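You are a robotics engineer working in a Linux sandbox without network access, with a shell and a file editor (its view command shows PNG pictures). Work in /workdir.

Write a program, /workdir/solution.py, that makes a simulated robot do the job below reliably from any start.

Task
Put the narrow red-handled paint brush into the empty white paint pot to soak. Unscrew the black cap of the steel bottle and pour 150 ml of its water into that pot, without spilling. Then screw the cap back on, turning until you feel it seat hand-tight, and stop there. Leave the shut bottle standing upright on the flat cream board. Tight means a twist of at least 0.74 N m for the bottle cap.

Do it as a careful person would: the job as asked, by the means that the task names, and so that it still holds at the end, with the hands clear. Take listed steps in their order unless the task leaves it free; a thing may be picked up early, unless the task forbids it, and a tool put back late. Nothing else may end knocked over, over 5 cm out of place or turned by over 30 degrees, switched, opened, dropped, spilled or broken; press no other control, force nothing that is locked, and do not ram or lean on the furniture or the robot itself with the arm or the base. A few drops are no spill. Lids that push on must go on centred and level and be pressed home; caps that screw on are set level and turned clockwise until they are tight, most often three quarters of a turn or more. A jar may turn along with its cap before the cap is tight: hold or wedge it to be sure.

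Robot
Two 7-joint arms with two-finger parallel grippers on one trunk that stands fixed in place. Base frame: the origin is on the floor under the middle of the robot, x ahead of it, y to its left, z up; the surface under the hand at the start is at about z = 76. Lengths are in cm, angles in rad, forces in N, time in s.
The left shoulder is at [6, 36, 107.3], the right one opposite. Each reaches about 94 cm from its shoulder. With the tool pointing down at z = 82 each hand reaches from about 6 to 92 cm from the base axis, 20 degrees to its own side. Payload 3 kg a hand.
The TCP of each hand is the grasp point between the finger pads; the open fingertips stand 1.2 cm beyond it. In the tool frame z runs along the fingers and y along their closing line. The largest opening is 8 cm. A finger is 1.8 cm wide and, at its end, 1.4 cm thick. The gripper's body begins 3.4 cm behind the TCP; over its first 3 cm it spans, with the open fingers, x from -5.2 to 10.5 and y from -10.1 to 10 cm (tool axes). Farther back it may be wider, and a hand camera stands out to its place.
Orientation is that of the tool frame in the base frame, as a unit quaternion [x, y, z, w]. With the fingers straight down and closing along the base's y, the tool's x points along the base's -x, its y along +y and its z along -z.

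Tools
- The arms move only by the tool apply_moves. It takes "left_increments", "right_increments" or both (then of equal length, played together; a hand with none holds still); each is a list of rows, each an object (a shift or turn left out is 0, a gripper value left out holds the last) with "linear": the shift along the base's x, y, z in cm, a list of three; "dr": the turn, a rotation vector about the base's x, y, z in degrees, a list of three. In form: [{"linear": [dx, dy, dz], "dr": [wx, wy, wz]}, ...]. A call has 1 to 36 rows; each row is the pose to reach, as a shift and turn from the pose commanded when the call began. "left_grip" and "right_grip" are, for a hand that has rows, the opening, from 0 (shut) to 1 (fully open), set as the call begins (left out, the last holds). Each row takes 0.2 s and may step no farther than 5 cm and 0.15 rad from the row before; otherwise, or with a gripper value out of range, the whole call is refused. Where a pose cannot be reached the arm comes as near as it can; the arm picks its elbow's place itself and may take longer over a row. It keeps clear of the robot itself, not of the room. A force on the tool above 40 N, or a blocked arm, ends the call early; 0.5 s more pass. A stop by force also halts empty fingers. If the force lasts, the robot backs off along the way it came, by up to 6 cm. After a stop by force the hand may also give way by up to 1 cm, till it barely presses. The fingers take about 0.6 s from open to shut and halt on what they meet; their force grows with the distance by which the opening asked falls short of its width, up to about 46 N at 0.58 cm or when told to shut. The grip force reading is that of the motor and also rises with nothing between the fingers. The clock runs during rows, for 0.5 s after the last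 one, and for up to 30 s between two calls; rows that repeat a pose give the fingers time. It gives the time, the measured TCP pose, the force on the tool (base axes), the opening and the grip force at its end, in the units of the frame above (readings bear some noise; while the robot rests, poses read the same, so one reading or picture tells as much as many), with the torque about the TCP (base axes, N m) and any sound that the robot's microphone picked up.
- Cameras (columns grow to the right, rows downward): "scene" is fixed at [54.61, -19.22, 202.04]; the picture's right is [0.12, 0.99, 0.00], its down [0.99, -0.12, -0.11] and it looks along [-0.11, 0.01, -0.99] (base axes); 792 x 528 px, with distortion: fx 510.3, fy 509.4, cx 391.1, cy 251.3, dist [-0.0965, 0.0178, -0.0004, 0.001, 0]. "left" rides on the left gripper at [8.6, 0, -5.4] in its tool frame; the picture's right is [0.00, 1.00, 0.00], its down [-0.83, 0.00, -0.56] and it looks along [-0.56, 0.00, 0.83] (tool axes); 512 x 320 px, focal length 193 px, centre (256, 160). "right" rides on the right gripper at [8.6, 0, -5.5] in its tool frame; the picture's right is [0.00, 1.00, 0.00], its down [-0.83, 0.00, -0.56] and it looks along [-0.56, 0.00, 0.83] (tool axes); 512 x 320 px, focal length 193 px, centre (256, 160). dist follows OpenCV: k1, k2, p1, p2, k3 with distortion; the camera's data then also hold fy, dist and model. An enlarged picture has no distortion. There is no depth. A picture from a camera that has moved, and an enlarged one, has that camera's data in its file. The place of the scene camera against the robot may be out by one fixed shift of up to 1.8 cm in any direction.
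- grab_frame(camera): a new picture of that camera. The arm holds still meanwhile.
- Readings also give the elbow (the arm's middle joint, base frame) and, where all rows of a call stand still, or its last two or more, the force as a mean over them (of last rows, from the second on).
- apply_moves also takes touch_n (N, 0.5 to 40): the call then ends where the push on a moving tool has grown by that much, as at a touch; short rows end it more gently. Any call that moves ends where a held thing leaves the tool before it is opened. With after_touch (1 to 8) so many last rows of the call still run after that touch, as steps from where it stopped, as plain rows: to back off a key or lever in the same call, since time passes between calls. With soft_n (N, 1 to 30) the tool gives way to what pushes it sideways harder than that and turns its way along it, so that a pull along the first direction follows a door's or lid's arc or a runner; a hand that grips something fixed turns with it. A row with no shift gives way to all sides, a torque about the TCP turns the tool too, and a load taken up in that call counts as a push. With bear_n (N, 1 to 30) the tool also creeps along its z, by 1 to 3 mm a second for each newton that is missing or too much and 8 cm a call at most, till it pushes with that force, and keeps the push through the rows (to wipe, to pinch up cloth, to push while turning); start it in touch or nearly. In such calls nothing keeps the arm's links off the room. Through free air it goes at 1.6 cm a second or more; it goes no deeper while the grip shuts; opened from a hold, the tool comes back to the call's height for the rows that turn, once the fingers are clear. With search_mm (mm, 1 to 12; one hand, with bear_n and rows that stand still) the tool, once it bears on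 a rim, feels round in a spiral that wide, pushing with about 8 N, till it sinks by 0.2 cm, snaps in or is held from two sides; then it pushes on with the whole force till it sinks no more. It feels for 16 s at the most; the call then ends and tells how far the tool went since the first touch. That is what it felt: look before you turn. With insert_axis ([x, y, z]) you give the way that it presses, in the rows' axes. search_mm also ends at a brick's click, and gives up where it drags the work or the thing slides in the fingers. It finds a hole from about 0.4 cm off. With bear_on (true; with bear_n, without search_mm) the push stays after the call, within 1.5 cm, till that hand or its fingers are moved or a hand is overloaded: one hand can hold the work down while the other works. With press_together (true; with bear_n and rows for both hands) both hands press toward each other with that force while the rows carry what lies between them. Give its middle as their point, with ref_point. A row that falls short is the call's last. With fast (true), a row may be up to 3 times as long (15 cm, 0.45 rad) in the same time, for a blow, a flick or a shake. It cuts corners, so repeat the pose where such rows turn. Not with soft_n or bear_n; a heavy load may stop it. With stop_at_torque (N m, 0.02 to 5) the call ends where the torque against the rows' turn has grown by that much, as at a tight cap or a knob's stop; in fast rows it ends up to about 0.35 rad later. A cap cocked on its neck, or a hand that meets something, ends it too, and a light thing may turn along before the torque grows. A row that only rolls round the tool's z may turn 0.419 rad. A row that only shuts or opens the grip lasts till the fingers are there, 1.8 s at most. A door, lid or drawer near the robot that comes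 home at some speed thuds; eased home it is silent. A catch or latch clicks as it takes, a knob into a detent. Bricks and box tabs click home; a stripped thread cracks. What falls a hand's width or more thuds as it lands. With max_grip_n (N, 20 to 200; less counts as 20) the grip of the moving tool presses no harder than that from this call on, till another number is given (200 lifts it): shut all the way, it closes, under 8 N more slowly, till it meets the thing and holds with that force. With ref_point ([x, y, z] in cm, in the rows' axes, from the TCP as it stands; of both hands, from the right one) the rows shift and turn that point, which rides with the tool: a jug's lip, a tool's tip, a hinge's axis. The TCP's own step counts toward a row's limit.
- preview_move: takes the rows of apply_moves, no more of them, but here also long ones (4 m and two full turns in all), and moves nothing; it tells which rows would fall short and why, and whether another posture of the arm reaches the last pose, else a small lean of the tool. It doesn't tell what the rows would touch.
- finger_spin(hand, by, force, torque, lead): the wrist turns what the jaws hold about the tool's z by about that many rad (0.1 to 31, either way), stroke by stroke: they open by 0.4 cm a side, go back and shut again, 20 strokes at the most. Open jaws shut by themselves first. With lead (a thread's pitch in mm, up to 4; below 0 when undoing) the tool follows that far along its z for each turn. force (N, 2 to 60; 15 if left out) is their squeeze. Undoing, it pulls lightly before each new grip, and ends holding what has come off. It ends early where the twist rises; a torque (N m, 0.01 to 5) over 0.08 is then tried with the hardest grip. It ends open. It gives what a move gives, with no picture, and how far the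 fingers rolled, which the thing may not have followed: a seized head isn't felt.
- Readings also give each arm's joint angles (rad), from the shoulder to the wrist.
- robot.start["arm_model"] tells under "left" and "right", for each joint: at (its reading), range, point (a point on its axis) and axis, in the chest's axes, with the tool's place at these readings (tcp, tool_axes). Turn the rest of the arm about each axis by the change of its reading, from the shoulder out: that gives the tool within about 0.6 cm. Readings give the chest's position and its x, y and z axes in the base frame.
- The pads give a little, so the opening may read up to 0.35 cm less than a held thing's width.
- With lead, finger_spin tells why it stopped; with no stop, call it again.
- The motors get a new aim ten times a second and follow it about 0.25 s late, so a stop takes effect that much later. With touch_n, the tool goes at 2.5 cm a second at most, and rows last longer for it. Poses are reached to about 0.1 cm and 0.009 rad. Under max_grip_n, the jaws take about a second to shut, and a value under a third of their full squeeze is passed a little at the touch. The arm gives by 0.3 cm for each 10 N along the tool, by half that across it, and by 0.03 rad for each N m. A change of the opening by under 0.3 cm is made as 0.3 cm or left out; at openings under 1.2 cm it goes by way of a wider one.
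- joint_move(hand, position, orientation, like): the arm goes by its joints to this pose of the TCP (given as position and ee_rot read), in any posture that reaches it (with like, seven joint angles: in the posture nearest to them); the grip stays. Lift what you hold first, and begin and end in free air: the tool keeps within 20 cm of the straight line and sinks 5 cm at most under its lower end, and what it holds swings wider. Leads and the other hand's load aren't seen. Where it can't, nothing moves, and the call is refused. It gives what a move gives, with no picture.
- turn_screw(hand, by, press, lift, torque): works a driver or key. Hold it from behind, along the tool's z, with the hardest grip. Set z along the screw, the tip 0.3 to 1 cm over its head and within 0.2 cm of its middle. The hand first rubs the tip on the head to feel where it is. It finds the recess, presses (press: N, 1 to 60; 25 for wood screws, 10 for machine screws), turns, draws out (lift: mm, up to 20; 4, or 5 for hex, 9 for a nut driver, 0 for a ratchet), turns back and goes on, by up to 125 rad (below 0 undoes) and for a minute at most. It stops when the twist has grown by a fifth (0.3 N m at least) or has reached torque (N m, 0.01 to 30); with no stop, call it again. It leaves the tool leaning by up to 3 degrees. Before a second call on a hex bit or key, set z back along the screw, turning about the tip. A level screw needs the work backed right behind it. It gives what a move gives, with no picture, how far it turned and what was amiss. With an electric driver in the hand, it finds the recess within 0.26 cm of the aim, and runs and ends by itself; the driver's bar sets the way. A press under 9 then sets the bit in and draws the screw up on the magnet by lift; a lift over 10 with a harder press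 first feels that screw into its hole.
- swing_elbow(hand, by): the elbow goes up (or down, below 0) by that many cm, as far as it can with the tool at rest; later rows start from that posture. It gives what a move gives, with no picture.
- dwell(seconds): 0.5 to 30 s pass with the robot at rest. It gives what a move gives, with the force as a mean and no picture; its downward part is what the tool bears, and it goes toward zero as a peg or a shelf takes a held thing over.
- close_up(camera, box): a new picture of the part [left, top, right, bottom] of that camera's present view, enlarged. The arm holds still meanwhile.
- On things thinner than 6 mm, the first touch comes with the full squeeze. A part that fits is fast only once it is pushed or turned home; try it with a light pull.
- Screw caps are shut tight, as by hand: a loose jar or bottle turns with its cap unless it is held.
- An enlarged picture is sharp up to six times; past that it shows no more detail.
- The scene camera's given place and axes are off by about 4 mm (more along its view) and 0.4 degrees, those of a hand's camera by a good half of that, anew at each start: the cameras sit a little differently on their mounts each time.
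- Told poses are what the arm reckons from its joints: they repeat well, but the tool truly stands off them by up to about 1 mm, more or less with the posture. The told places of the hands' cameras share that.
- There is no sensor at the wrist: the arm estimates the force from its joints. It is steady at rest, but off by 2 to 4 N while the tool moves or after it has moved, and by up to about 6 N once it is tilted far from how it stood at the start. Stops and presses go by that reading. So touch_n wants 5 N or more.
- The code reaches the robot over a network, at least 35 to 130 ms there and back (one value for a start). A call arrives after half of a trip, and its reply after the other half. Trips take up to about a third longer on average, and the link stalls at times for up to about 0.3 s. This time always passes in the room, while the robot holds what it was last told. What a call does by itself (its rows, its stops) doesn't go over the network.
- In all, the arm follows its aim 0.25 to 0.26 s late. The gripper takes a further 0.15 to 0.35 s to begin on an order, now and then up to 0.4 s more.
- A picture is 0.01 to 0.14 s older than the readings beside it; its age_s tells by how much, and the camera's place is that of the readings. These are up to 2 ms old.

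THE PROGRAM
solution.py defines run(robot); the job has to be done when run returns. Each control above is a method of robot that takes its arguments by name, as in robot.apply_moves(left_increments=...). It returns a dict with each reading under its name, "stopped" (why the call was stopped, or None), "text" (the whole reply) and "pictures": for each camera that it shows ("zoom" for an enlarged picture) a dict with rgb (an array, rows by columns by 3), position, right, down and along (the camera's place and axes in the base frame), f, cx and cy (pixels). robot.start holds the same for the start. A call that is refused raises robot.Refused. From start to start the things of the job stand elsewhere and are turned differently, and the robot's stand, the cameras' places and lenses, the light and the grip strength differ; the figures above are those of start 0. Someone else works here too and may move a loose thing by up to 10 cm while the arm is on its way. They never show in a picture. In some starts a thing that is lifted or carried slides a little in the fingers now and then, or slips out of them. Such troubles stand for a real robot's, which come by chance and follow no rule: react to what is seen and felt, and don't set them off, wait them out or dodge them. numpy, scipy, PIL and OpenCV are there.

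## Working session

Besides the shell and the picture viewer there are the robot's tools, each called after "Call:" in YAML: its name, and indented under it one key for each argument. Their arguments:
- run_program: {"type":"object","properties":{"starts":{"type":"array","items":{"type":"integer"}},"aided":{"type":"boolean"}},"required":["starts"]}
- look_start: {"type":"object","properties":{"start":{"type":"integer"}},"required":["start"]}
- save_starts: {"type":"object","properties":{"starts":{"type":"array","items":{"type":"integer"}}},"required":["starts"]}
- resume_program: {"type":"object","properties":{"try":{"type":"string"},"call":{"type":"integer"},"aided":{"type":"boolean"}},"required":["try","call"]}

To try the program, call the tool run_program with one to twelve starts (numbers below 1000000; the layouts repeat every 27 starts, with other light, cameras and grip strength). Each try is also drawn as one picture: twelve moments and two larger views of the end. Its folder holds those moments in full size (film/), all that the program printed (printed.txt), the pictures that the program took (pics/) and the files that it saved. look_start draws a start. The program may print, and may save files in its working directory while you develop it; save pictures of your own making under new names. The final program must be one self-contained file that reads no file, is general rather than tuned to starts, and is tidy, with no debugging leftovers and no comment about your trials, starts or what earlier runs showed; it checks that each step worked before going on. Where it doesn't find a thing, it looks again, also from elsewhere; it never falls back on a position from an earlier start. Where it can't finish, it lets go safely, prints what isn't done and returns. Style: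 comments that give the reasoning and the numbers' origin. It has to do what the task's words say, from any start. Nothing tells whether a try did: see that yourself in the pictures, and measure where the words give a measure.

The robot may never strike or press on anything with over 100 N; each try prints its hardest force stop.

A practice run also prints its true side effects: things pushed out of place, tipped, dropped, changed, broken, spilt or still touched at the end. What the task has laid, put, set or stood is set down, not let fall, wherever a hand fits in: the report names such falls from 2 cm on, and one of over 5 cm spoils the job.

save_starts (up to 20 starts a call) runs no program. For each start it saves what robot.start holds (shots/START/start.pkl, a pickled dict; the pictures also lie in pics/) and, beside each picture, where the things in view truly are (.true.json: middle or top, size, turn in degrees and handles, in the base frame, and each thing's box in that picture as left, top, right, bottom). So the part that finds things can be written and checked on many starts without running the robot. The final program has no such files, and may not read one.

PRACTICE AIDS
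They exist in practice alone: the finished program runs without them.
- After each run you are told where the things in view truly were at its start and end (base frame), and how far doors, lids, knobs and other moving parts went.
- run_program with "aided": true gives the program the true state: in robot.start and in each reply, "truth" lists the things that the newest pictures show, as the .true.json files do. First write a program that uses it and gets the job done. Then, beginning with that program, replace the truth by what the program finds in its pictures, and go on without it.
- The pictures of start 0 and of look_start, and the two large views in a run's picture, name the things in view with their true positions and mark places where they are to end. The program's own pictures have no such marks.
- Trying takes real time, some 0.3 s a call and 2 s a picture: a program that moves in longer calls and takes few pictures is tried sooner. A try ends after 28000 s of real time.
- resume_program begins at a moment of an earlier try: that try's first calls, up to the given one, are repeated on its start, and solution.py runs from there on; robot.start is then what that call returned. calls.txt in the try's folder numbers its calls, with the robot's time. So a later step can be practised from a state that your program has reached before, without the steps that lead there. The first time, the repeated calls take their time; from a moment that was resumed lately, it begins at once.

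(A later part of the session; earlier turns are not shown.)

```bash
cd /workdir && wc -l src/*.py && cat src/40_find.py
```

```text
   147 src/10_base.py
    86 src/20_arm.py
   145 src/30_view.py
   379 src/40_find.py
   165 src/50_hand.py
   166 src/60_plan.py
   115 src/70_job.py
   175 src/72_brush.py
    90 src/74_moves.py
    84 src/76_gauge.py
   273 src/78_bottle.py
   189 src/80_cap.py
    86 src/82_pour.py
    43 src/90_run.py
  2143 total
# ---------------------------------------------------------------------------- finding things
# A thing is found in two stages. A few probes, tried all over the table, name likely places.
# At each of these its silhouette is then fitted to the pictures: the score is the step in a
# colour class across that outline, 1 for a perfect fit.

def lathe(profile, sides=36):
    """Points on a body of revolution that is given as (radius, height) pairs."""
    return np.vstack([radius * circle(sides) + height * UP for radius, height in profile])


POT = lathe([(POT_FOOT, 0), (POT_RIM, POT_HEIGHT)])
BOTTLE = lathe([(BOTTLE_RADIUS, 0.2), (BOTTLE_RADIUS, SHOULDER), (NECK_RADIUS, NECK_FOOT)])
BOARD = mesh(*[[-half, half] for half in BOARD_HALF], [0, BOARD_TOP])


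def laid(points, poses):
    """A thing's own points for each of its poses (x, y, bearing) on the table."""
    poses = np.asarray(poses, float)[..., None, :]
    return (poses * FLAT + points[:, :1] * heading(poses[..., 2])
            + points[:, 1:2] * heading(poses[..., 2] + np.pi / 2) + (TABLE + points[:, 2:]) * UP)


def probe(view, channel, points, poses):
    return average(view.sample(channel, laid(np.array(points, float), poses)), -1, least=0.5)


def peaks(poses, scores, count, apart=4.0):
    found, scores = [], scores.copy()
    for _ in range(min(count, len(scores))):
        found.append(poses[scores.argmax()])
        scores[norm((poses - found[-1])[:, :2]) < apart] = -9
    return found


def climb(score, start, spans, rounds=4):
    """Grid search that narrows round its best. The score is also told the grid's step."""
    best, spans = np.array(start, float), np.array(spans, float)
    for _ in range(rounds):
        trials = best + mesh(*[np.linspace(-span, span, 7 if span else 1) for span in spans])
        values = score(trials, spans[0] / 3)
        best, spans = trials[values.argmax()], spans / 2.5
    return best, values.max()


def step_across(view, channel, points, outward, gap):
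    """By how much a channel drops across an outline; nan where that is out of sight."""
    gap = max(gap, 3.0 / view.scale(points.reshape(-1, 3).mean(0)))       # 3 px of blur
    return sum(view.sample(channel, points - reach * outward)
               - view.sample(channel, points + reach * outward) for reach in (gap, gap / 2)) / 2


def fit_body(view, channel, body, pose, span, swing=0.0, hidden=None):
    """Pose (x, y, bearing) and score of a convex thing near a pose, from one picture."""
    for spans in ([span, span, swing], [span / 8, span / 8, swing / 8]):
        points, outward = view.outline(laid(body, pose))
        if hidden is not None:
            keep = ~hidden(points)
            points, outward = points[keep], outward[keep]
        if len(points) < 10:
            return pose, 0.0
        own = (points - on_table(pose)) @ turn(UP, pose[2])

        def score(poses, gap):
            return average(step_across(view, channel, laid(own, poses), outward, gap), -1, least=0.6)

        pose, value = climb(score, pose, spans, 3)
    return pose, value


def fit_pot(view, pose, span):
    return fit_body(view, view.pale, POT, pose, span)


def fit_bottle(view, pose, span):
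    """The neck rises out of the body, so the body's outline is left out there."""
    def behind_neck(points):
        rays = unit(points - view.eye)[:, None]
        neck = on_table(pose) + np.linspace(NECK_FOOT, CAP_BAND, 5)[:, None] * UP - view.eye
        return norm(np.cross(rays, neck)).min(1) < CAP_RADIUS + 0.4

    return fit_body(view, view.solid, BOTTLE, pose, span, hidden=behind_neck)


def fit_board(view, pose, span):
    return fit_body(view, view.pale, BOARD, pose, span, swing=0.2)


def brush_outline():
    """Points and outward ways on the red handle's outline, then on that of the grey head."""
    along = np.linspace(-9.5, 1.2, 10)
    sides = [([s, side * np.interp(s, *HANDLE_WIDTH), BRUSH_LEVEL], [0, side, 0])
             for s in along for side in (-1, 1)]
    ends = [([-BRUSH_HALF, t / 3, BRUSH_LEVEL], [-1, 0, 0]) for t in (-0.6, 0, 0.6)]
    ends += [([FERRULE, t, 1.3], [1, 0, 0]) for t in (-0.6, -0.2, 0.2, 0.6)]
    head = [([s, side * 1.28, BRUSH_LEVEL], [0, side, 0]) for s in (3, 5, 7, 9) for side in (-1, 1)]
    return [np.swapaxes(part, 0, 1) for part in (np.array(sides + ends), np.array(head))]


def fit_brush(view, pose, span):
    def score(poses, gap):
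        gap = max(gap, 0.55)             # from close by, the outline is no truer than this
        steps = [step_across(view, channel, laid(points, poses), outward @ turn(UP, -pose[2]), gap)
                 for channel, (points, outward) in zip((view.red, view.solid), brush_outline())]
        return average(np.concatenate(steps, -1), -1, least=0.8)

    return climb(score, pose, [span, span, 0.08 * span], 5)


def facing(view, places):
    """Poses at these places whose own x points away from the camera."""
    return places * FLAT + bearing(places - view.eye)[:, None] * UP


def guess_pot(views, places):
    """Cast onto the table, foot and rim are circles; the outline runs on whichever reaches farther."""
    ways, scores = circle(10), 0
    for view in views:
        spread = (view.eye[2] - TABLE) / (view.eye[2] - TABLE - POT_HEIGHT)
        lean = ((spread - 1) * (places - view.eye) * FLAT)[:, None]
        rim = (lean * ways).sum(2, keepdims=True) + spread * POT_RIM > POT_FOOT
        outline = places[:, None] + np.where(rim, lean + spread * POT_RIM * ways, POT_FOOT * ways)
        scores += average(view.sample(view.pale, outline - 1.5 * ways)
                          - view.sample(view.pale, outline + 1.5 * ways), 1, least=0.5)
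    return peaks(places * FLAT, scores, 5)


def guess_bottle(views, places):
    inside = [[0, 0, z] for z in (1, 5, 9, 13, 17)]
    outside = [[0, y, z] for y in (-5.2, 5.2) for z in (5, 11, 17)]
    scores = sum(probe(view, view.solid, inside, places * FLAT)
                 - probe(view, view.solid, outside, facing(view, places))
                 + 0.5 * probe(view, view.dark, [[0, 0, CAP_BAND]], places * FLAT) for view in views)
    return peaks(places * FLAT, scores, 6)


def guess_board(views, places):
    inside = mesh([-8, 0, 8], [-12, -4, 4, 12], [BOARD_TOP])
    outside = np.vstack([mesh([-12.5, 12.5], [-10, 0, 10], [0.5]), mesh([-6, 6], [-16.5, 16.5], [0.5])])
    places = places[::3]
    places = places[sum(np.nan_to_num(view.sample(view.pale, places)) for view in views) > 0.5]
    poses = (places[:, None] * FLAT + np.outer(np.arange(12) * np.pi / 12, UP)).reshape(-1, 3)
    scores = sum(probe(view, view.pale, inside, poses) - probe(view, view.pale, outside, poses)
                 for view in views)
    return peaks(poses, scores, 4, apart=10)


def guess_brush(views, places):
    """Red for 12 cm and no wider than 2.5 cm, which tells it from a pencil or a printed logo."""
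    handle = mesh(np.linspace(-9, 1, 6), [-0.4, 0.4], [BRUSH_LEVEL])
    beside = np.vstack([mesh([-8, -4, 0], [-2.3, 2.3], [BRUSH_LEVEL]), mesh([-13, 4], [0], [1])])
    head = mesh([3.5, 6.5, 9], [0], [1])
    places = (places[:, None] + mesh([0, 0.5], [0, 0.5], [BRUSH_LEVEL])).reshape(-1, 3)
    places = places[sum(np.nan_to_num(view.sample(view.red, places)) for view in views) > 0.6]
    angles = np.arange(48) * np.pi / 24
    poses = (places[:, None] * FLAT + 4.5 * heading(angles) + angles[:, None] * UP).reshape(-1, 3)
    scores = sum(probe(view, view.red, handle, poses) - probe(view, view.red, beside, poses)
                 + 0.4 * probe(view, view.solid - view.red, head, poses) for view in views)
    return peaks(poses, scores, 5, apart=2.5)


FINDERS = {"pot": (guess_pot, fit_pot), "bottle": (guess_bottle, fit_bottle),
           "board": (guess_board, fit_board), "brush": (guess_brush, fit_brush)}


def find(thing, views, near=None):
    """The best pose (x, y, bearing) of a thing and its score, anywhere or near where it was."""
    guess, fit = FINDERS[thing]
    places = mesh(np.arange(14, 115.0), np.arange(-90, 76.0), [TABLE])
    if near is not None:
        places = places[norm((places - near)[:, :2]) < 21]
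    best = None, 0.0
    for pose in guess(views, places):
        poses, scores = map(np.array, zip(*[fit(view, pose, 1.2 + view.doubt) for view in views]))
        errors = [view.doubt + 0.006 * norm(view.eye - on_table(pose)) for view in views]
        weights = np.maximum(scores, 1e-3) ** 4 / np.square(errors)
        # A picture may well have the thing hidden, so the poorest ones count for little.
        score = 0.7 * scores.max() + 0.3 * np.sort(scores)[-2:].min()
        if score > best[1]:
            best = weights @ poses / weights.sum(), score
    return best


def find_leaning_brush(views, pot):
    """Tip and end of the brush as it stands on the pot's floor and leans on its rim, and how
    red its handle then is. Put in upside down, it would show no red above the rim."""
    def ends(trials):
        side, askew, out = trials.T              # it only rests with its tip on the far side
        tip = pot - out[:, None] * heading(side + askew) + (POT_FLOOR + 0.4) * UP
        rest = pot + (POT_RIM - 0.8) * heading(side) + (POT_HEIGHT + 0.4) * UP
        return tip, tip + 2 * BRUSH_HALF * unit(rest - tip)

    def score(trials, _):
        tip, end = ends(trials)
        points = end[:, None] + np.linspace(0.6, 9, 8)[:, None] * unit(tip - end)[:, None]
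        values = []
        for view in views:
            beside = 1.7 * unit(np.cross(end - tip, end - view.eye))[:, None]
            around = [points + beside, points - beside, (end + unit(end - tip))[:, None]]
            values.append(average(view.sample(view.red, points), 1, least=0.5)
                          - average(view.sample(view.red, np.hstack(around)), 1))
        return 0.8 * np.sort(values, 0)[-2:].mean(0) + 0.2 * np.min(values, 0)

    trials = mesh(np.arange(0, 2 * np.pi, 0.04), np.linspace(-0.9, 0.9, 7), [1.5, 3.0, 4.5])
    scores = score(trials, 0) - 0.05 * np.abs(trials[:, 1])
    return np.array(ends(trials))[:, scores.argmax()], scores.max()


def snap(view, points, outward, motions, reach):
    """How much of each small motion lays an outline onto the sharpest edges within reach of it,
    and the share of its points that then lie within 0.6 mm of theirs."""
    offsets = np.linspace(-reach, reach, 81)
    green = cv2.GaussianBlur(view.rgb[..., 1], (0, 0), 0.7)
    profiles = view.sample(green, points[:, None] + offsets[:, None] * outward[:, None])
    seen = np.isfinite(profiles).all(1)
    if seen.sum() < 3 * len(motions):
        return np.zeros(len(motions)), 0.0
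    slopes = ndimage.gaussian_filter1d(profiles[seen], 2, axis=1, order=1, mode="nearest")
    found = offsets[np.abs(slopes).argmax(1)]
    rates = np.column_stack([(motion * outward).sum(1) for motion in motions])[seen]
    fit = optimize.least_squares(lambda amounts: rates @ amounts - found, np.zeros(len(motions)),
                                 loss="cauchy", f_scale=0.04)
    return fit.x, (np.abs(fit.fun) < 0.06).sum() / len(points)


def refine_pot(view, foot):
    """The pot's foot as this camera sees it, to a fraction of a mm, and the fit's score. The rim
    is free to shift on its own, which takes up the error of the camera's axes."""
    lean = np.zeros(3)
    for reach in (0.7, 0.4, 0.25):
        points, outward = view.outline(foot + POT + POT[:, 2:] / POT_HEIGHT * lean)
        high = (points - foot)[:, 2:] / POT_HEIGHT
        amounts, score = snap(view, points, outward, [*np.eye(3), high * [1, 0, 0], high * [0, 1, 0]], reach)
        foot, lean = foot + amounts[:3], lean + [*amounts[3:], 0]
    return foot, score


CAP = lathe([(CAP_RADIUS, CAP_FOOT), (CAP_RADIUS, CAP_BAND), (SPOUT_RADIUS, CAP_TOP)])


def refine_cap(view, foot):
    """The foot of the bottle whose cap this camera sees, and the fit's score."""
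    for reach in (0.7, 0.4, 0.2):
        amounts, score = snap(view, *view.outline(foot + CAP), np.eye(3)[:2], reach)
        foot = foot + [*amounts, 0]
    return foot, score


def find_mouth(view, near):
    """The middle of the open mouth, a bright ring round a dark hole, and the fit's score."""
    light, ways = view.tones(1.5)[..., 0].copy(), circle(48)
    places = near + mesh(*[np.arange(-1.5, 1.55, 0.1)] * 2, [0])
    ring, hole = (view.sample(light, places[:, None] + radius * ways) for radius in (BORE + 0.12, BORE - 0.2))
    place = places[average(np.tanh(ring - hole), 1, least=0.7).argmax()]
    for _ in range(2):
        outward = unit(np.cross(np.cross(UP, ways), place + BORE * ways - view.eye))
        amounts, share = snap(view, place + BORE * ways, outward, np.eye(3), 0.15)
        place = place + amounts
    return place, share


def cap_skin():
    """Points on that side of a well gripped cap which faces the hand's camera, in the tool frame.
    They reach a little past its lower edge, and leave out the middle, where the lug may be."""
    heights, angles = np.linspace(CAP_FOOT - 0.3, CAP_TOP, 40), np.linspace(0.2, 1.4, 30)
    radii = np.interp(heights, [CAP_BAND, 25.3, CAP_TOP], [CAP_RADIUS, 1.5, SPOUT_RADIUS])
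    ways = heading(np.concatenate([-angles, angles]))
    return (radii[:, None, None] * ways + (CAP_GRIP - heights)[:, None, None] * UP).reshape(-1, 3)


def cap_slide(before, after):
    """The shift and the turn, in the tool frame, by which the cap has slid between two pictures,
    and how well its ribs and edges then match. It can only slide in the plane of the pads."""
    def texture(seen, blur):
        view, place, tool = seen
        grey, blur = np.log(view.rgb.mean(2) + 6), blur * view.focal[0] / 193
        image = np.tanh(4 * (cv2.GaussianBlur(grey, (0, 0), blur) - cv2.GaussianBlur(grey, (0, 0), 2.5 * blur)))
        return lambda points: view.sample(image, place + points @ tool.T)

    best, skin = np.zeros(3), cap_skin()
    for blur, spans in ((2.5, [1.8, 1.2, 0]), (1.3, [0.45, 0.45, 0.12]), (0.7, [0.15, 0.15, 0.06])):
        old, sample = texture(before, blur)(skin), texture(after, blur)

        def score(trials, _):
            turned = skin @ Rotation.from_rotvec(trials[:, 2:] * [0, -1, 0]).as_matrix()
            new = sample(turned + np.insert(trials[:, :2], 1, 0, axis=1)[:, None])
            return average(old * new, 1) / np.sqrt(average(old ** 2) * average(new ** 2, 1) + 1e-9)

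        best, match = climb(score, best, spans, 3)
    return np.insert(best[:2], 1, 0), turn([0, 1, 0], best[2]), match


def sharp_edges(view, axis):
    """Near 1 where the picture steps sharply along an axis, however faintly. That is how the
    steel bottle's outline shows against the room, unlike the soft edges of its highlights."""
    colours = np.log(cv2.GaussianBlur(view.rgb, (0, 0), 1.1) + 10)
    slopes = np.abs(np.gradient(colours, axis=axis)).max(2)
    around = cv2.GaussianBlur(slopes, (0, 0), 3.0)
    return cv2.GaussianBlur(np.clip((slopes - around) / (0.6 * around + 0.003), 0, 1), (0, 0), 0.8)


def bottle_sides(eye, centres, heights, up):
    """Both sides of the outline of trial bottles, each given by points on its axis and by their
    heights over its foot: the points at which the camera's rays graze the bottle's circles."""
    low, radii, high = (np.interp(heights + step, *BOTTLE_PROFILE)[..., None] for step in (-0.2, 0, 0.2))
    above = ((eye - centres) @ up)[..., None]
    level = eye - centres - above * up
    cosine = np.clip((radii + (high - low) / 0.4 * above) / norm(level)[..., None], -1, 1)
    front, side = radii * cosine * unit(level), radii * np.sqrt(1 - cosine ** 2) * np.cross(up, unit(level))
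    return np.hstack([centres + front - side, centres + front + side])


def bottle_ahead(view, foot):
    """The foot of the bottle that the open hand is about to take, and the fit's score."""
    upright, level = sharp_edges(view, 1), sharp_edges(view, 0)
    ahead, heights = unit((foot - view.eye) * FLAT), np.linspace(0.5, 21.5, 43)
    rim = 3.1 * heading(bearing(ahead) + np.linspace(2.3, 4.0, 14)) + 0.1 * UP       # of its foot
    ways = np.array([ahead, np.cross(UP, ahead)]) * norm((foot - view.eye) * FLAT) / view.focal[0]
    for steps in ((np.arange(-30, 31, 2), np.arange(-36, 37)), (np.arange(-3, 4), np.arange(-2, 3) / 2)):
        feet = (foot + mesh(*steps) @ ways)[:, None]                  # across, the steps are pixels
        sides = view.sample(upright, bottle_sides(view.eye, feet + heights[:, None] * UP, heights, UP))
        parts = [average(part, 1) for part in (*np.hsplit(sides, 2), view.sample(level, feet + rim))]
        scores = np.prod(parts, 0) ** (1 / 3)
        foot = feet[scores.argmax(), 0]
    return foot, scores.max()


def bottle_sag(view, place, tool):
    """How far the held bottle has slid down in the fingers, and the fit's score. Well gripped,
    it has its shoulder just above the picture of the hand's camera; sliding, it brings it in."""
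    trials = mesh(np.arange(0, 8.1, 0.25), np.arange(-0.3, 1.4, 0.06), [-0.08, 0, 0.08], np.linspace(-0.06, 0.06, 5))
    sag, depth, aside, lean = trials.T[..., None]
    ups = np.linspace(2.0, 8.6, 40)
    centres = np.stack(np.broadcast_arrays(ups, aside, depth + lean * (ups - 5)), -1)
    sides = bottle_sides(view.eye, place + centres @ tool.T, GRIP_HEIGHT + ups + sag, tool[:, 0])
    scores = average(view.sample(sharp_edges(view, 1), sides), 1)
    best = (scores - 0.004 * sag[:, 0]).argmax()
    return sag[best, 0], scores[best]


LUG_BEARINGS = np.arange(72) * np.pi / 36


def lug_contrast(view, foot):
    """For each bearing, by how much a thin bar there is darker than both its sides."""
    ways, across = heading(LUG_BEARINGS)[:, None], heading(LUG_BEARINGS + np.pi / 2)[:, None]
    bar = foot + ways * np.linspace(CAP_RADIUS + 0.6, LUG_REACH - 0.1, 6)[:, None] + (CAP_FOOT + 1) * UP
    light = view.tones(1.0)[..., 0].copy()
    beside = np.minimum(*[average(view.sample(light, bar + side * across), 1) for side in (-0.9, 0.9)])
    return beside - average(view.sample(light, bar), 1)


def table_edges(views):
    """The least and the greatest x at which most of what can be seen is cloth."""
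    xs = np.arange(10, 128.0)
    points = mesh(xs, np.arange(-40, 40.0), [TABLE])
    solid = np.fmin.reduce([view.sample(np.maximum(view.solid, view.dark), points) for view in views])
    cloth = average(1 - solid.reshape(len(xs), -1), 1, least=0.15)
    return xs[np.argmax(cloth > 0.65)], xs[-1 - np.argmax(cloth[::-1] > 0.3)]


def clutter_heights(views, flat):
    """How high anything can be on each cell of the planner's grid. A point is empty if some
    camera sees cloth behind it, or one of the flat outlines given."""
    levels = GRID[2][GRID[2] <= TABLE + CLUTTER]
    points = mesh(GRID[0], GRID[1], levels + 0.3)
    votes = np.zeros(len(points), int)
    for view in views:
        # Paint spots on the cloth are dropped, gaps in the tin's dark print are closed.
        solid = (np.nan_to_num(np.fmax(view.solid, view.dark), nan=1) > 0.5).astype(np.uint8)
        solid = cv2.morphologyEx(solid, cv2.MORPH_CLOSE, np.ones((3, 3)))
        for body in flat:
            cv2.fillConvexPoly(solid, cv2.convexHull(np.round(view.project(body)).astype(np.int32)), 0)
        solid = cv2.morphologyEx(solid | view.hidden, cv2.MORPH_OPEN, np.ones((5, 5)))
        votes += view.sample(solid.astype(np.float32), points) < 0.5
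    votes = votes.reshape(len(GRID[0]), len(GRID[1]), -1)
    heights = ((votes == 0) * (levels - TABLE + CELL)).max(2).clip(0, CLUTTER)
    return np.where(votes[..., 0] >= 2, 0, heights)          # nothing floats above bare cloth
```

```bash
cd /workdir && cat src/78_bottle.py
```

```text
# -------------------------------------------------------------------------------- the bottle

MOST_SAG = 2.0            # slid further down, the bottle brings the gripper too near to the pot


class Bottle:
    """Holds and carries the bottle. The holder has it from the side, the turner works its cap.
    While the cap is worked the bottle stands on the table, which keeps it upright."""

    def __init__(self, bench):
        self.bench, self.world = bench, bench.world
        self.holder = self.turner = None
        self.stand = None                  # the holder's pose with the bottle on the table
        self.lifted = False
        self.sag = 0.0                     # how far the bottle has slid down in the fingers

    # ---- planning

    def grips(self, hand, foot, most):
        """Ways to take the bottle from the side, as (cost, bearing, first and last joints)."""
        planner = Planner(hand, self.world, skip=["bottle"], hull=hand.hull(8.0, NOTHING))
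        ways = planner.enter([approach_path(foot, angle) for angle in BEARINGS], seeds=12, most=most)
        return [(cost, BEARINGS[index], first, last) for cost, index, first, last in ways]

    def carrier(self, hand, load, other=None):
        return Planner(hand, self.world, skip=["bottle"], hull=hand.hull(6.5, load), other=other)

    def turns(self, hand, foot, angles, holder_bulk, costs=0.0):
        planner = Planner(hand, self.world, skip=["bottle"], hull=hand.hull(8.0, NOTHING), other=holder_bulk)
        ways = planner.enter([cap_path(foot, angle) for angle in angles], costs, seeds=10)
        return [(cost, angles[index], first, last) for cost, index, first, last in ways]

    def pours(self, hand, joints, other):
        """Ways to pour, from the bottle held in this posture, as (cost, toward, hand side, path)."""
        pot, start = self.world.foot("pot"), [part[0] for part in hand.arm.poses(joints[None])]
        options = [(toward, side, height) for toward in BEARINGS for side in (-1, 1) for height in CARRY_HEIGHTS
                   if abs(wrap(toward + side * np.pi / 2 - bearing(start[1][:, 2]))) < 2.4]
        paths = [carry_path(start, pour_pose(pot, toward, side, 0.0), height)
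                 + [pour_pose(pot, toward, side, tilt) for tilt in TILTS[1:]] for toward, side, height in options]
        _, costs = self.carrier(hand, OPEN_BOTTLE, other).follow(joints, paths)
        costs += [0.02 * height + 0.15 * norm(turn_between(start[1], path[3][1]))
                  for (_, _, height), path in zip(options, paths)]
        return [(costs[k], *options[k][:2], paths[k]) for k in np.argsort(costs) if np.isfinite(costs[k])]

    def watches(self, hand, joints, toward, path):
        """Postures from which the turner sees into the pot and is clear of the holder's whole way."""
        postures = [joints]
        for pose in path:
            postures.append(hand.arm.solve(pose[0][None], pose[1][None], postures[-1][None], 8)[0][0])
        planner = Planner(hand.other, self.world, skip=["bottle"], hull=hand.other.hull(5.0, HELD_CAP),
                          other=hand.bulk(np.array(postures[1:]), OPEN_BOTTLE[::3]), margin=2.5)
        pot, poses, costs = self.world.foot("pot"), [], []
        in_the_way = [np.concatenate(parts) for parts in
                      zip(hand.bulk(np.array(postures[-3:]), OPEN_BOTTLE), brush_balls(self.world))]
        for side, reach in mesh(toward + np.linspace(-2.1, 2.1, 13), [34, 42]):
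            eye = watch_point(pot, side, reach)
            seen = unhidden(far_wall(pot, eye, [0.0, 2.0], 20), eye, *in_the_way).all(0).mean()
            for roll in (0, np.pi / 2, np.pi, -np.pi / 2) if seen > 0.4 else ():
                poses.append(watch_pose(pot, side, roll, reach))
                # The cap is better not held right over the pot, in case it should slip.
                costs.append(3 * (1 - seen) + 0.04 * (reach - 34) + 0.1 * max(12 - norm((poses[-1][0] - pot)[:2]), 0))
        return planner.enter([[pose] for pose in poses], costs, seeds=4) if poses else []

    def plan_pour(self, hand, joints, other):
        for cost, toward, side, path in self.pours(hand, joints, other)[:4]:
            watches = self.watches(hand, joints, toward, path)
            if watches:
                return cost + watches[0][0], toward, side, path, [way[2] for way in watches[:3]]
        return None

    def plan_hold(self, foot):
        """(holder, bearing, posture to begin from) of a grip that serves the cap and the pour."""
        for hand in (self.bench.right, self.bench.left):
            if not self.turns(hand.other, foot, BEARINGS[::3], (NOTHING, [])):
                continue
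            options = []
            for cost, angle, first, last in self.grips(hand, foot, 14):
                turns = self.turns(hand.other, foot, BEARINGS[::3], hand.bulk(last, NOTHING))
                pour = turns and self.plan_pour(hand, last, (NOTHING, []))
                if pour:
                    options.append((cost + turns[0][0] + pour[0], hand, angle, first))
                if len(options) >= 5:
                    break
            if options:
                return min(options, key=lambda option: option[0])[1:]
        return None

    def plan_carry(self, hand, joints, foot, load, angles=None):
        """(cost, path) to stand the held bottle at a place and draw the open hand back, or None."""
        start = [part[0] for part in hand.arm.poses(joints[None])]
        ahead = bearing(start[1][:, 2])
        angles = ahead + np.linspace(-2.8, 2.8, 17) if angles is None else angles
        options = [(angle, height) for angle in angles for height in CARRY_HEIGHTS]
        paths = [carry_path(start, side_grip(foot + UP, angle), height) for angle, height in options]
        ends, costs = self.carrier(hand, load).follow(joints, paths)
        good = np.flatnonzero(np.isfinite(costs))
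        if not len(good):
            return None
        backs = [approach_path(foot, options[k][0])[::-1] for k in good]
        costs = costs[good] + self.carrier(hand, NOTHING).follow(ends[good], backs)[1]
        costs += [0.02 * options[k][1] + 0.15 * abs(wrap(options[k][0] - ahead)) for k in good]
        return (costs.min(), paths[good[costs.argmin()]]) if np.isfinite(costs.min()) else None

    # ---- holding and carrying

    def take(self, hand, angle, joints):
        """Look twice on the way in, since the bottle may have been moved meanwhile."""
        hand.release()
        if not Planner(hand, self.world).travel(joints):
            return False
        back = hand.aim
        for stage in (1, 2):
            if self.bench.locate("bottle", hand) > 2.5:
                hand.glide(back)
                return False
            pose = approach_path(self.world.foot("bottle"), angle)[stage]
            arrived = hand.glide(pose, step=2.0) if stage == 1 else hand.glide(pose, step=0.4, touch_n=6.0)
        if arrived and abs(hand.grip(0.0) - 2 * BOTTLE_RADIUS) < 0.5:
            hand.load = SHUT_BOTTLE
            self.holder, self.turner, self.stand = hand, hand.other, hand.aim
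            self.lifted, self.sag = False, 0.0
            del self.world.poses["bottle"]
            return True
        hand.release()
        hand.glide(back)
        return False

    def is_held(self):
        return self.holder is not None and abs(self.holder.width - 2 * BOTTLE_RADIUS) < 0.5

    def held_foot(self):
        place, tool = self.holder.pose
        return place + SHORT * tool[:, 2] - GRIP_HEIGHT * tool[:, 0]

    def move(self, poses, swing=0.1):
        """Poses are planned for a sound grip. The hand keeps higher by what the bottle has slid."""
        self.lifted = True
        return self.holder.glide(*[(place + self.sag * tool[:, 0], tool) for place, tool in poses],
                                 step=2.5, swing=swing)

    def see_sag(self):
        if not self.is_held():
            raise GiveUp("the bottle has left the fingers")
        sag, score = bottle_sag(self.holder.look(bare=True), *self.holder.pose)
        LOG('sag', sag, round(score, 2), TRUE.get('steel bottle') and round(2.9 - self.holder.pose[1][:, 0] @ (TRUE['steel bottle']['centre'] - self.holder.pose[0]), 2))
        self.sag = sag if score > 0.4 else self.sag
        return self.sag

    def carry(self, path, most_sag=MOST_SAG):
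        """In short stretches, with a look at the grip after each, so that a bottle that has slid
        down to the table is not dragged over it. Tells whether it came along."""
        place, tool = self.holder.aim
        for pose in between([(place - self.sag * tool[:, 0], tool), *path], 12.0, 0.7):
            arrived = self.move([pose])
            if self.see_sag() > most_sag or not arrived:
                return False
        return True

    def lower(self, pose):
        """Feel for the surface that is meant to be 1 cm under this pose. Tells whether it is met."""
        if self.move([(pose[0] + UP, pose[1])]):
            self.lifted = not self.holder.feel(-(3.5 + self.sag) * UP)
        return self.is_held() and not self.lifted

    def let_go(self):
        hand, foot = self.holder, self.held_foot()
        self.world.poses["bottle"], self.holder = foot * FLAT, None
        hand.release()
        hand.glide(*approach_path(foot + 0.2 * UP, bearing(hand.aim[1][:, 2]))[1::-1], step=1.5)

    def take_for(self, feet):
        """Take the bottle in such a way that it can be carried to one of these places."""
        grips = [(hand, grip) for hand in self.bench.hands
                 for grip in self.grips(hand, self.world.foot("bottle"), 10)]
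        for foot in feet:
            plans = [self.plan_carry(hand, last, foot, SHUT_BOTTLE) for hand, (*_, last) in grips]
            options = [(cost + plan[0], hand, angle, first)
                       for (hand, (cost, angle, first, _)), plan in zip(grips, plans) if plan]
            if options:
                return self.take(*min(options, key=lambda option: option[0])[1:])
        raise GiveUp("the bottle cannot be carried to its place")

    def way_to(self, feet):
        """The path that brings the held bottle to the first of these places that it can reach."""
        plans = (self.plan_carry(self.holder, self.holder.joints, foot, self.holder.load) for foot in feet)
        return next((plan[1] for plan in plans if plan), None)

    def find_again(self):
        for hand in self.bench.hands:
            self.bench.park(hand)
        if np.isinf(self.bench.locate("bottle", self.bench.right)):
            self.bench.survey(["bottle"])

    def hold(self):
        """Take hold of the bottle, after bringing it to where both hands can work if need be."""
        for _ in range(6):
            self.find_again()
            self.bench.check_pot(self.bench.left)
            foot = self.world.foot("bottle")
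            plan = self.plan_hold(foot)
            if plan and self.take(*plan):
                return
            if not plan:
                spots = self.world.free_spots(9.0, ["bottle"])
                reach = np.array([norm((spots - hand.arm.shoulder)[:, :2]) for hand in self.bench.hands])
                spots = spots[np.argsort(np.abs(reach - 58).max(0) + 0.1 * norm(spots - foot))][:30:3]
                spot = next((spot for spot in spots if self.plan_hold(spot)), None)
                if spot is None:
                    raise GiveUp("there is no place where both hands can work on the bottle")
                if self.take_for([spot]):
                    path = self.way_to([spot])
                    if path and self.carry(path[:-1]):
                        self.lower(path[-1])
                    self.put_back_if_lifted()
                    self.let_go()
        raise GiveUp("cannot take hold of the bottle")

    def put_back(self):
        """Stand the bottle where it stood, and grip it afresh, as it may have slid in the fingers."""
        hand, (place, tool) = self.holder, self.stand
        foot, angles = on_table(place + SHORT * tool[:, 2]), [bearing(tool[:, 2])]
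        plan = self.plan_carry(hand, hand.joints, foot, hand.load, angles)
        if plan is None and self.bench.park(self.turner):
            plan = self.plan_carry(hand, hand.joints, foot, hand.load, angles)
        if not (plan and self.carry(plan[1][:-1], np.inf) and self.lower(plan[1][-1])):
            raise GiveUp("the bottle cannot be stood on the table again")
        LOG('down', hand.pose[0] - self.stand[0])
        hand.grip(2 * BOTTLE_RADIUS + 0.8)
        hand.glide(self.stand, step=0.8)
        hand.grip(0.0)
        self.sag = 0.0

    def put_back_if_lifted(self):
        if self.is_held() and self.lifted:
            self.put_back()

    def board_spots(self):
        """The board's middle, then places that still leave 2.5 cm of board all round the bottle."""
        return laid(mesh([0, -4, 4], [0, -8, 8], [BOARD_TOP]), self.world.poses["board"])

    def stands_on_board(self):
        """Steel hardly shows against the cream board, so it is the black cap that is looked for."""
        bench, pose = self.bench, self.world.poses["bottle"]
        bench.locate("board", self.turner)
        views = [bench.left.look(), bench.right.look(), bench.scene()]
        scores = [fit_body(view, view.dark, CAP + BOARD_TOP * UP, pose, 1.2 + view.doubt)[1] for view in views]
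        off = (on_table(pose) - self.world.foot("board")) @ turn(UP, self.world.poses["board"][2])
        LOG('on board', np.array(scores), off)
        return max(scores) > 0.4 and (np.abs(off[:2]) < BOARD_HALF - BOTTLE_RADIUS).all()

    def put_away(self):
        """The board is looked at again from right over it, where the arm no longer hides it."""
        self.bench.park(self.turner)
        self.bench.locate("board", self.turner)
        for _ in range(6):
            if self.holder is None:
                self.find_again()
                if not self.take_for(self.board_spots()):
                    continue
            path = self.way_to(self.board_spots())
            if path and self.carry(path[:-1]):
                if 2.0 < self.bench.locate("board", self.turner) < np.inf:
                    continue
                self.lower(path[-1])
            self.put_back_if_lifted()
            self.let_go()
            for hand in self.bench.hands:
                self.bench.park(hand)
            if self.stands_on_board():
                return
        raise GiveUp("the bottle does not get onto the board")
```

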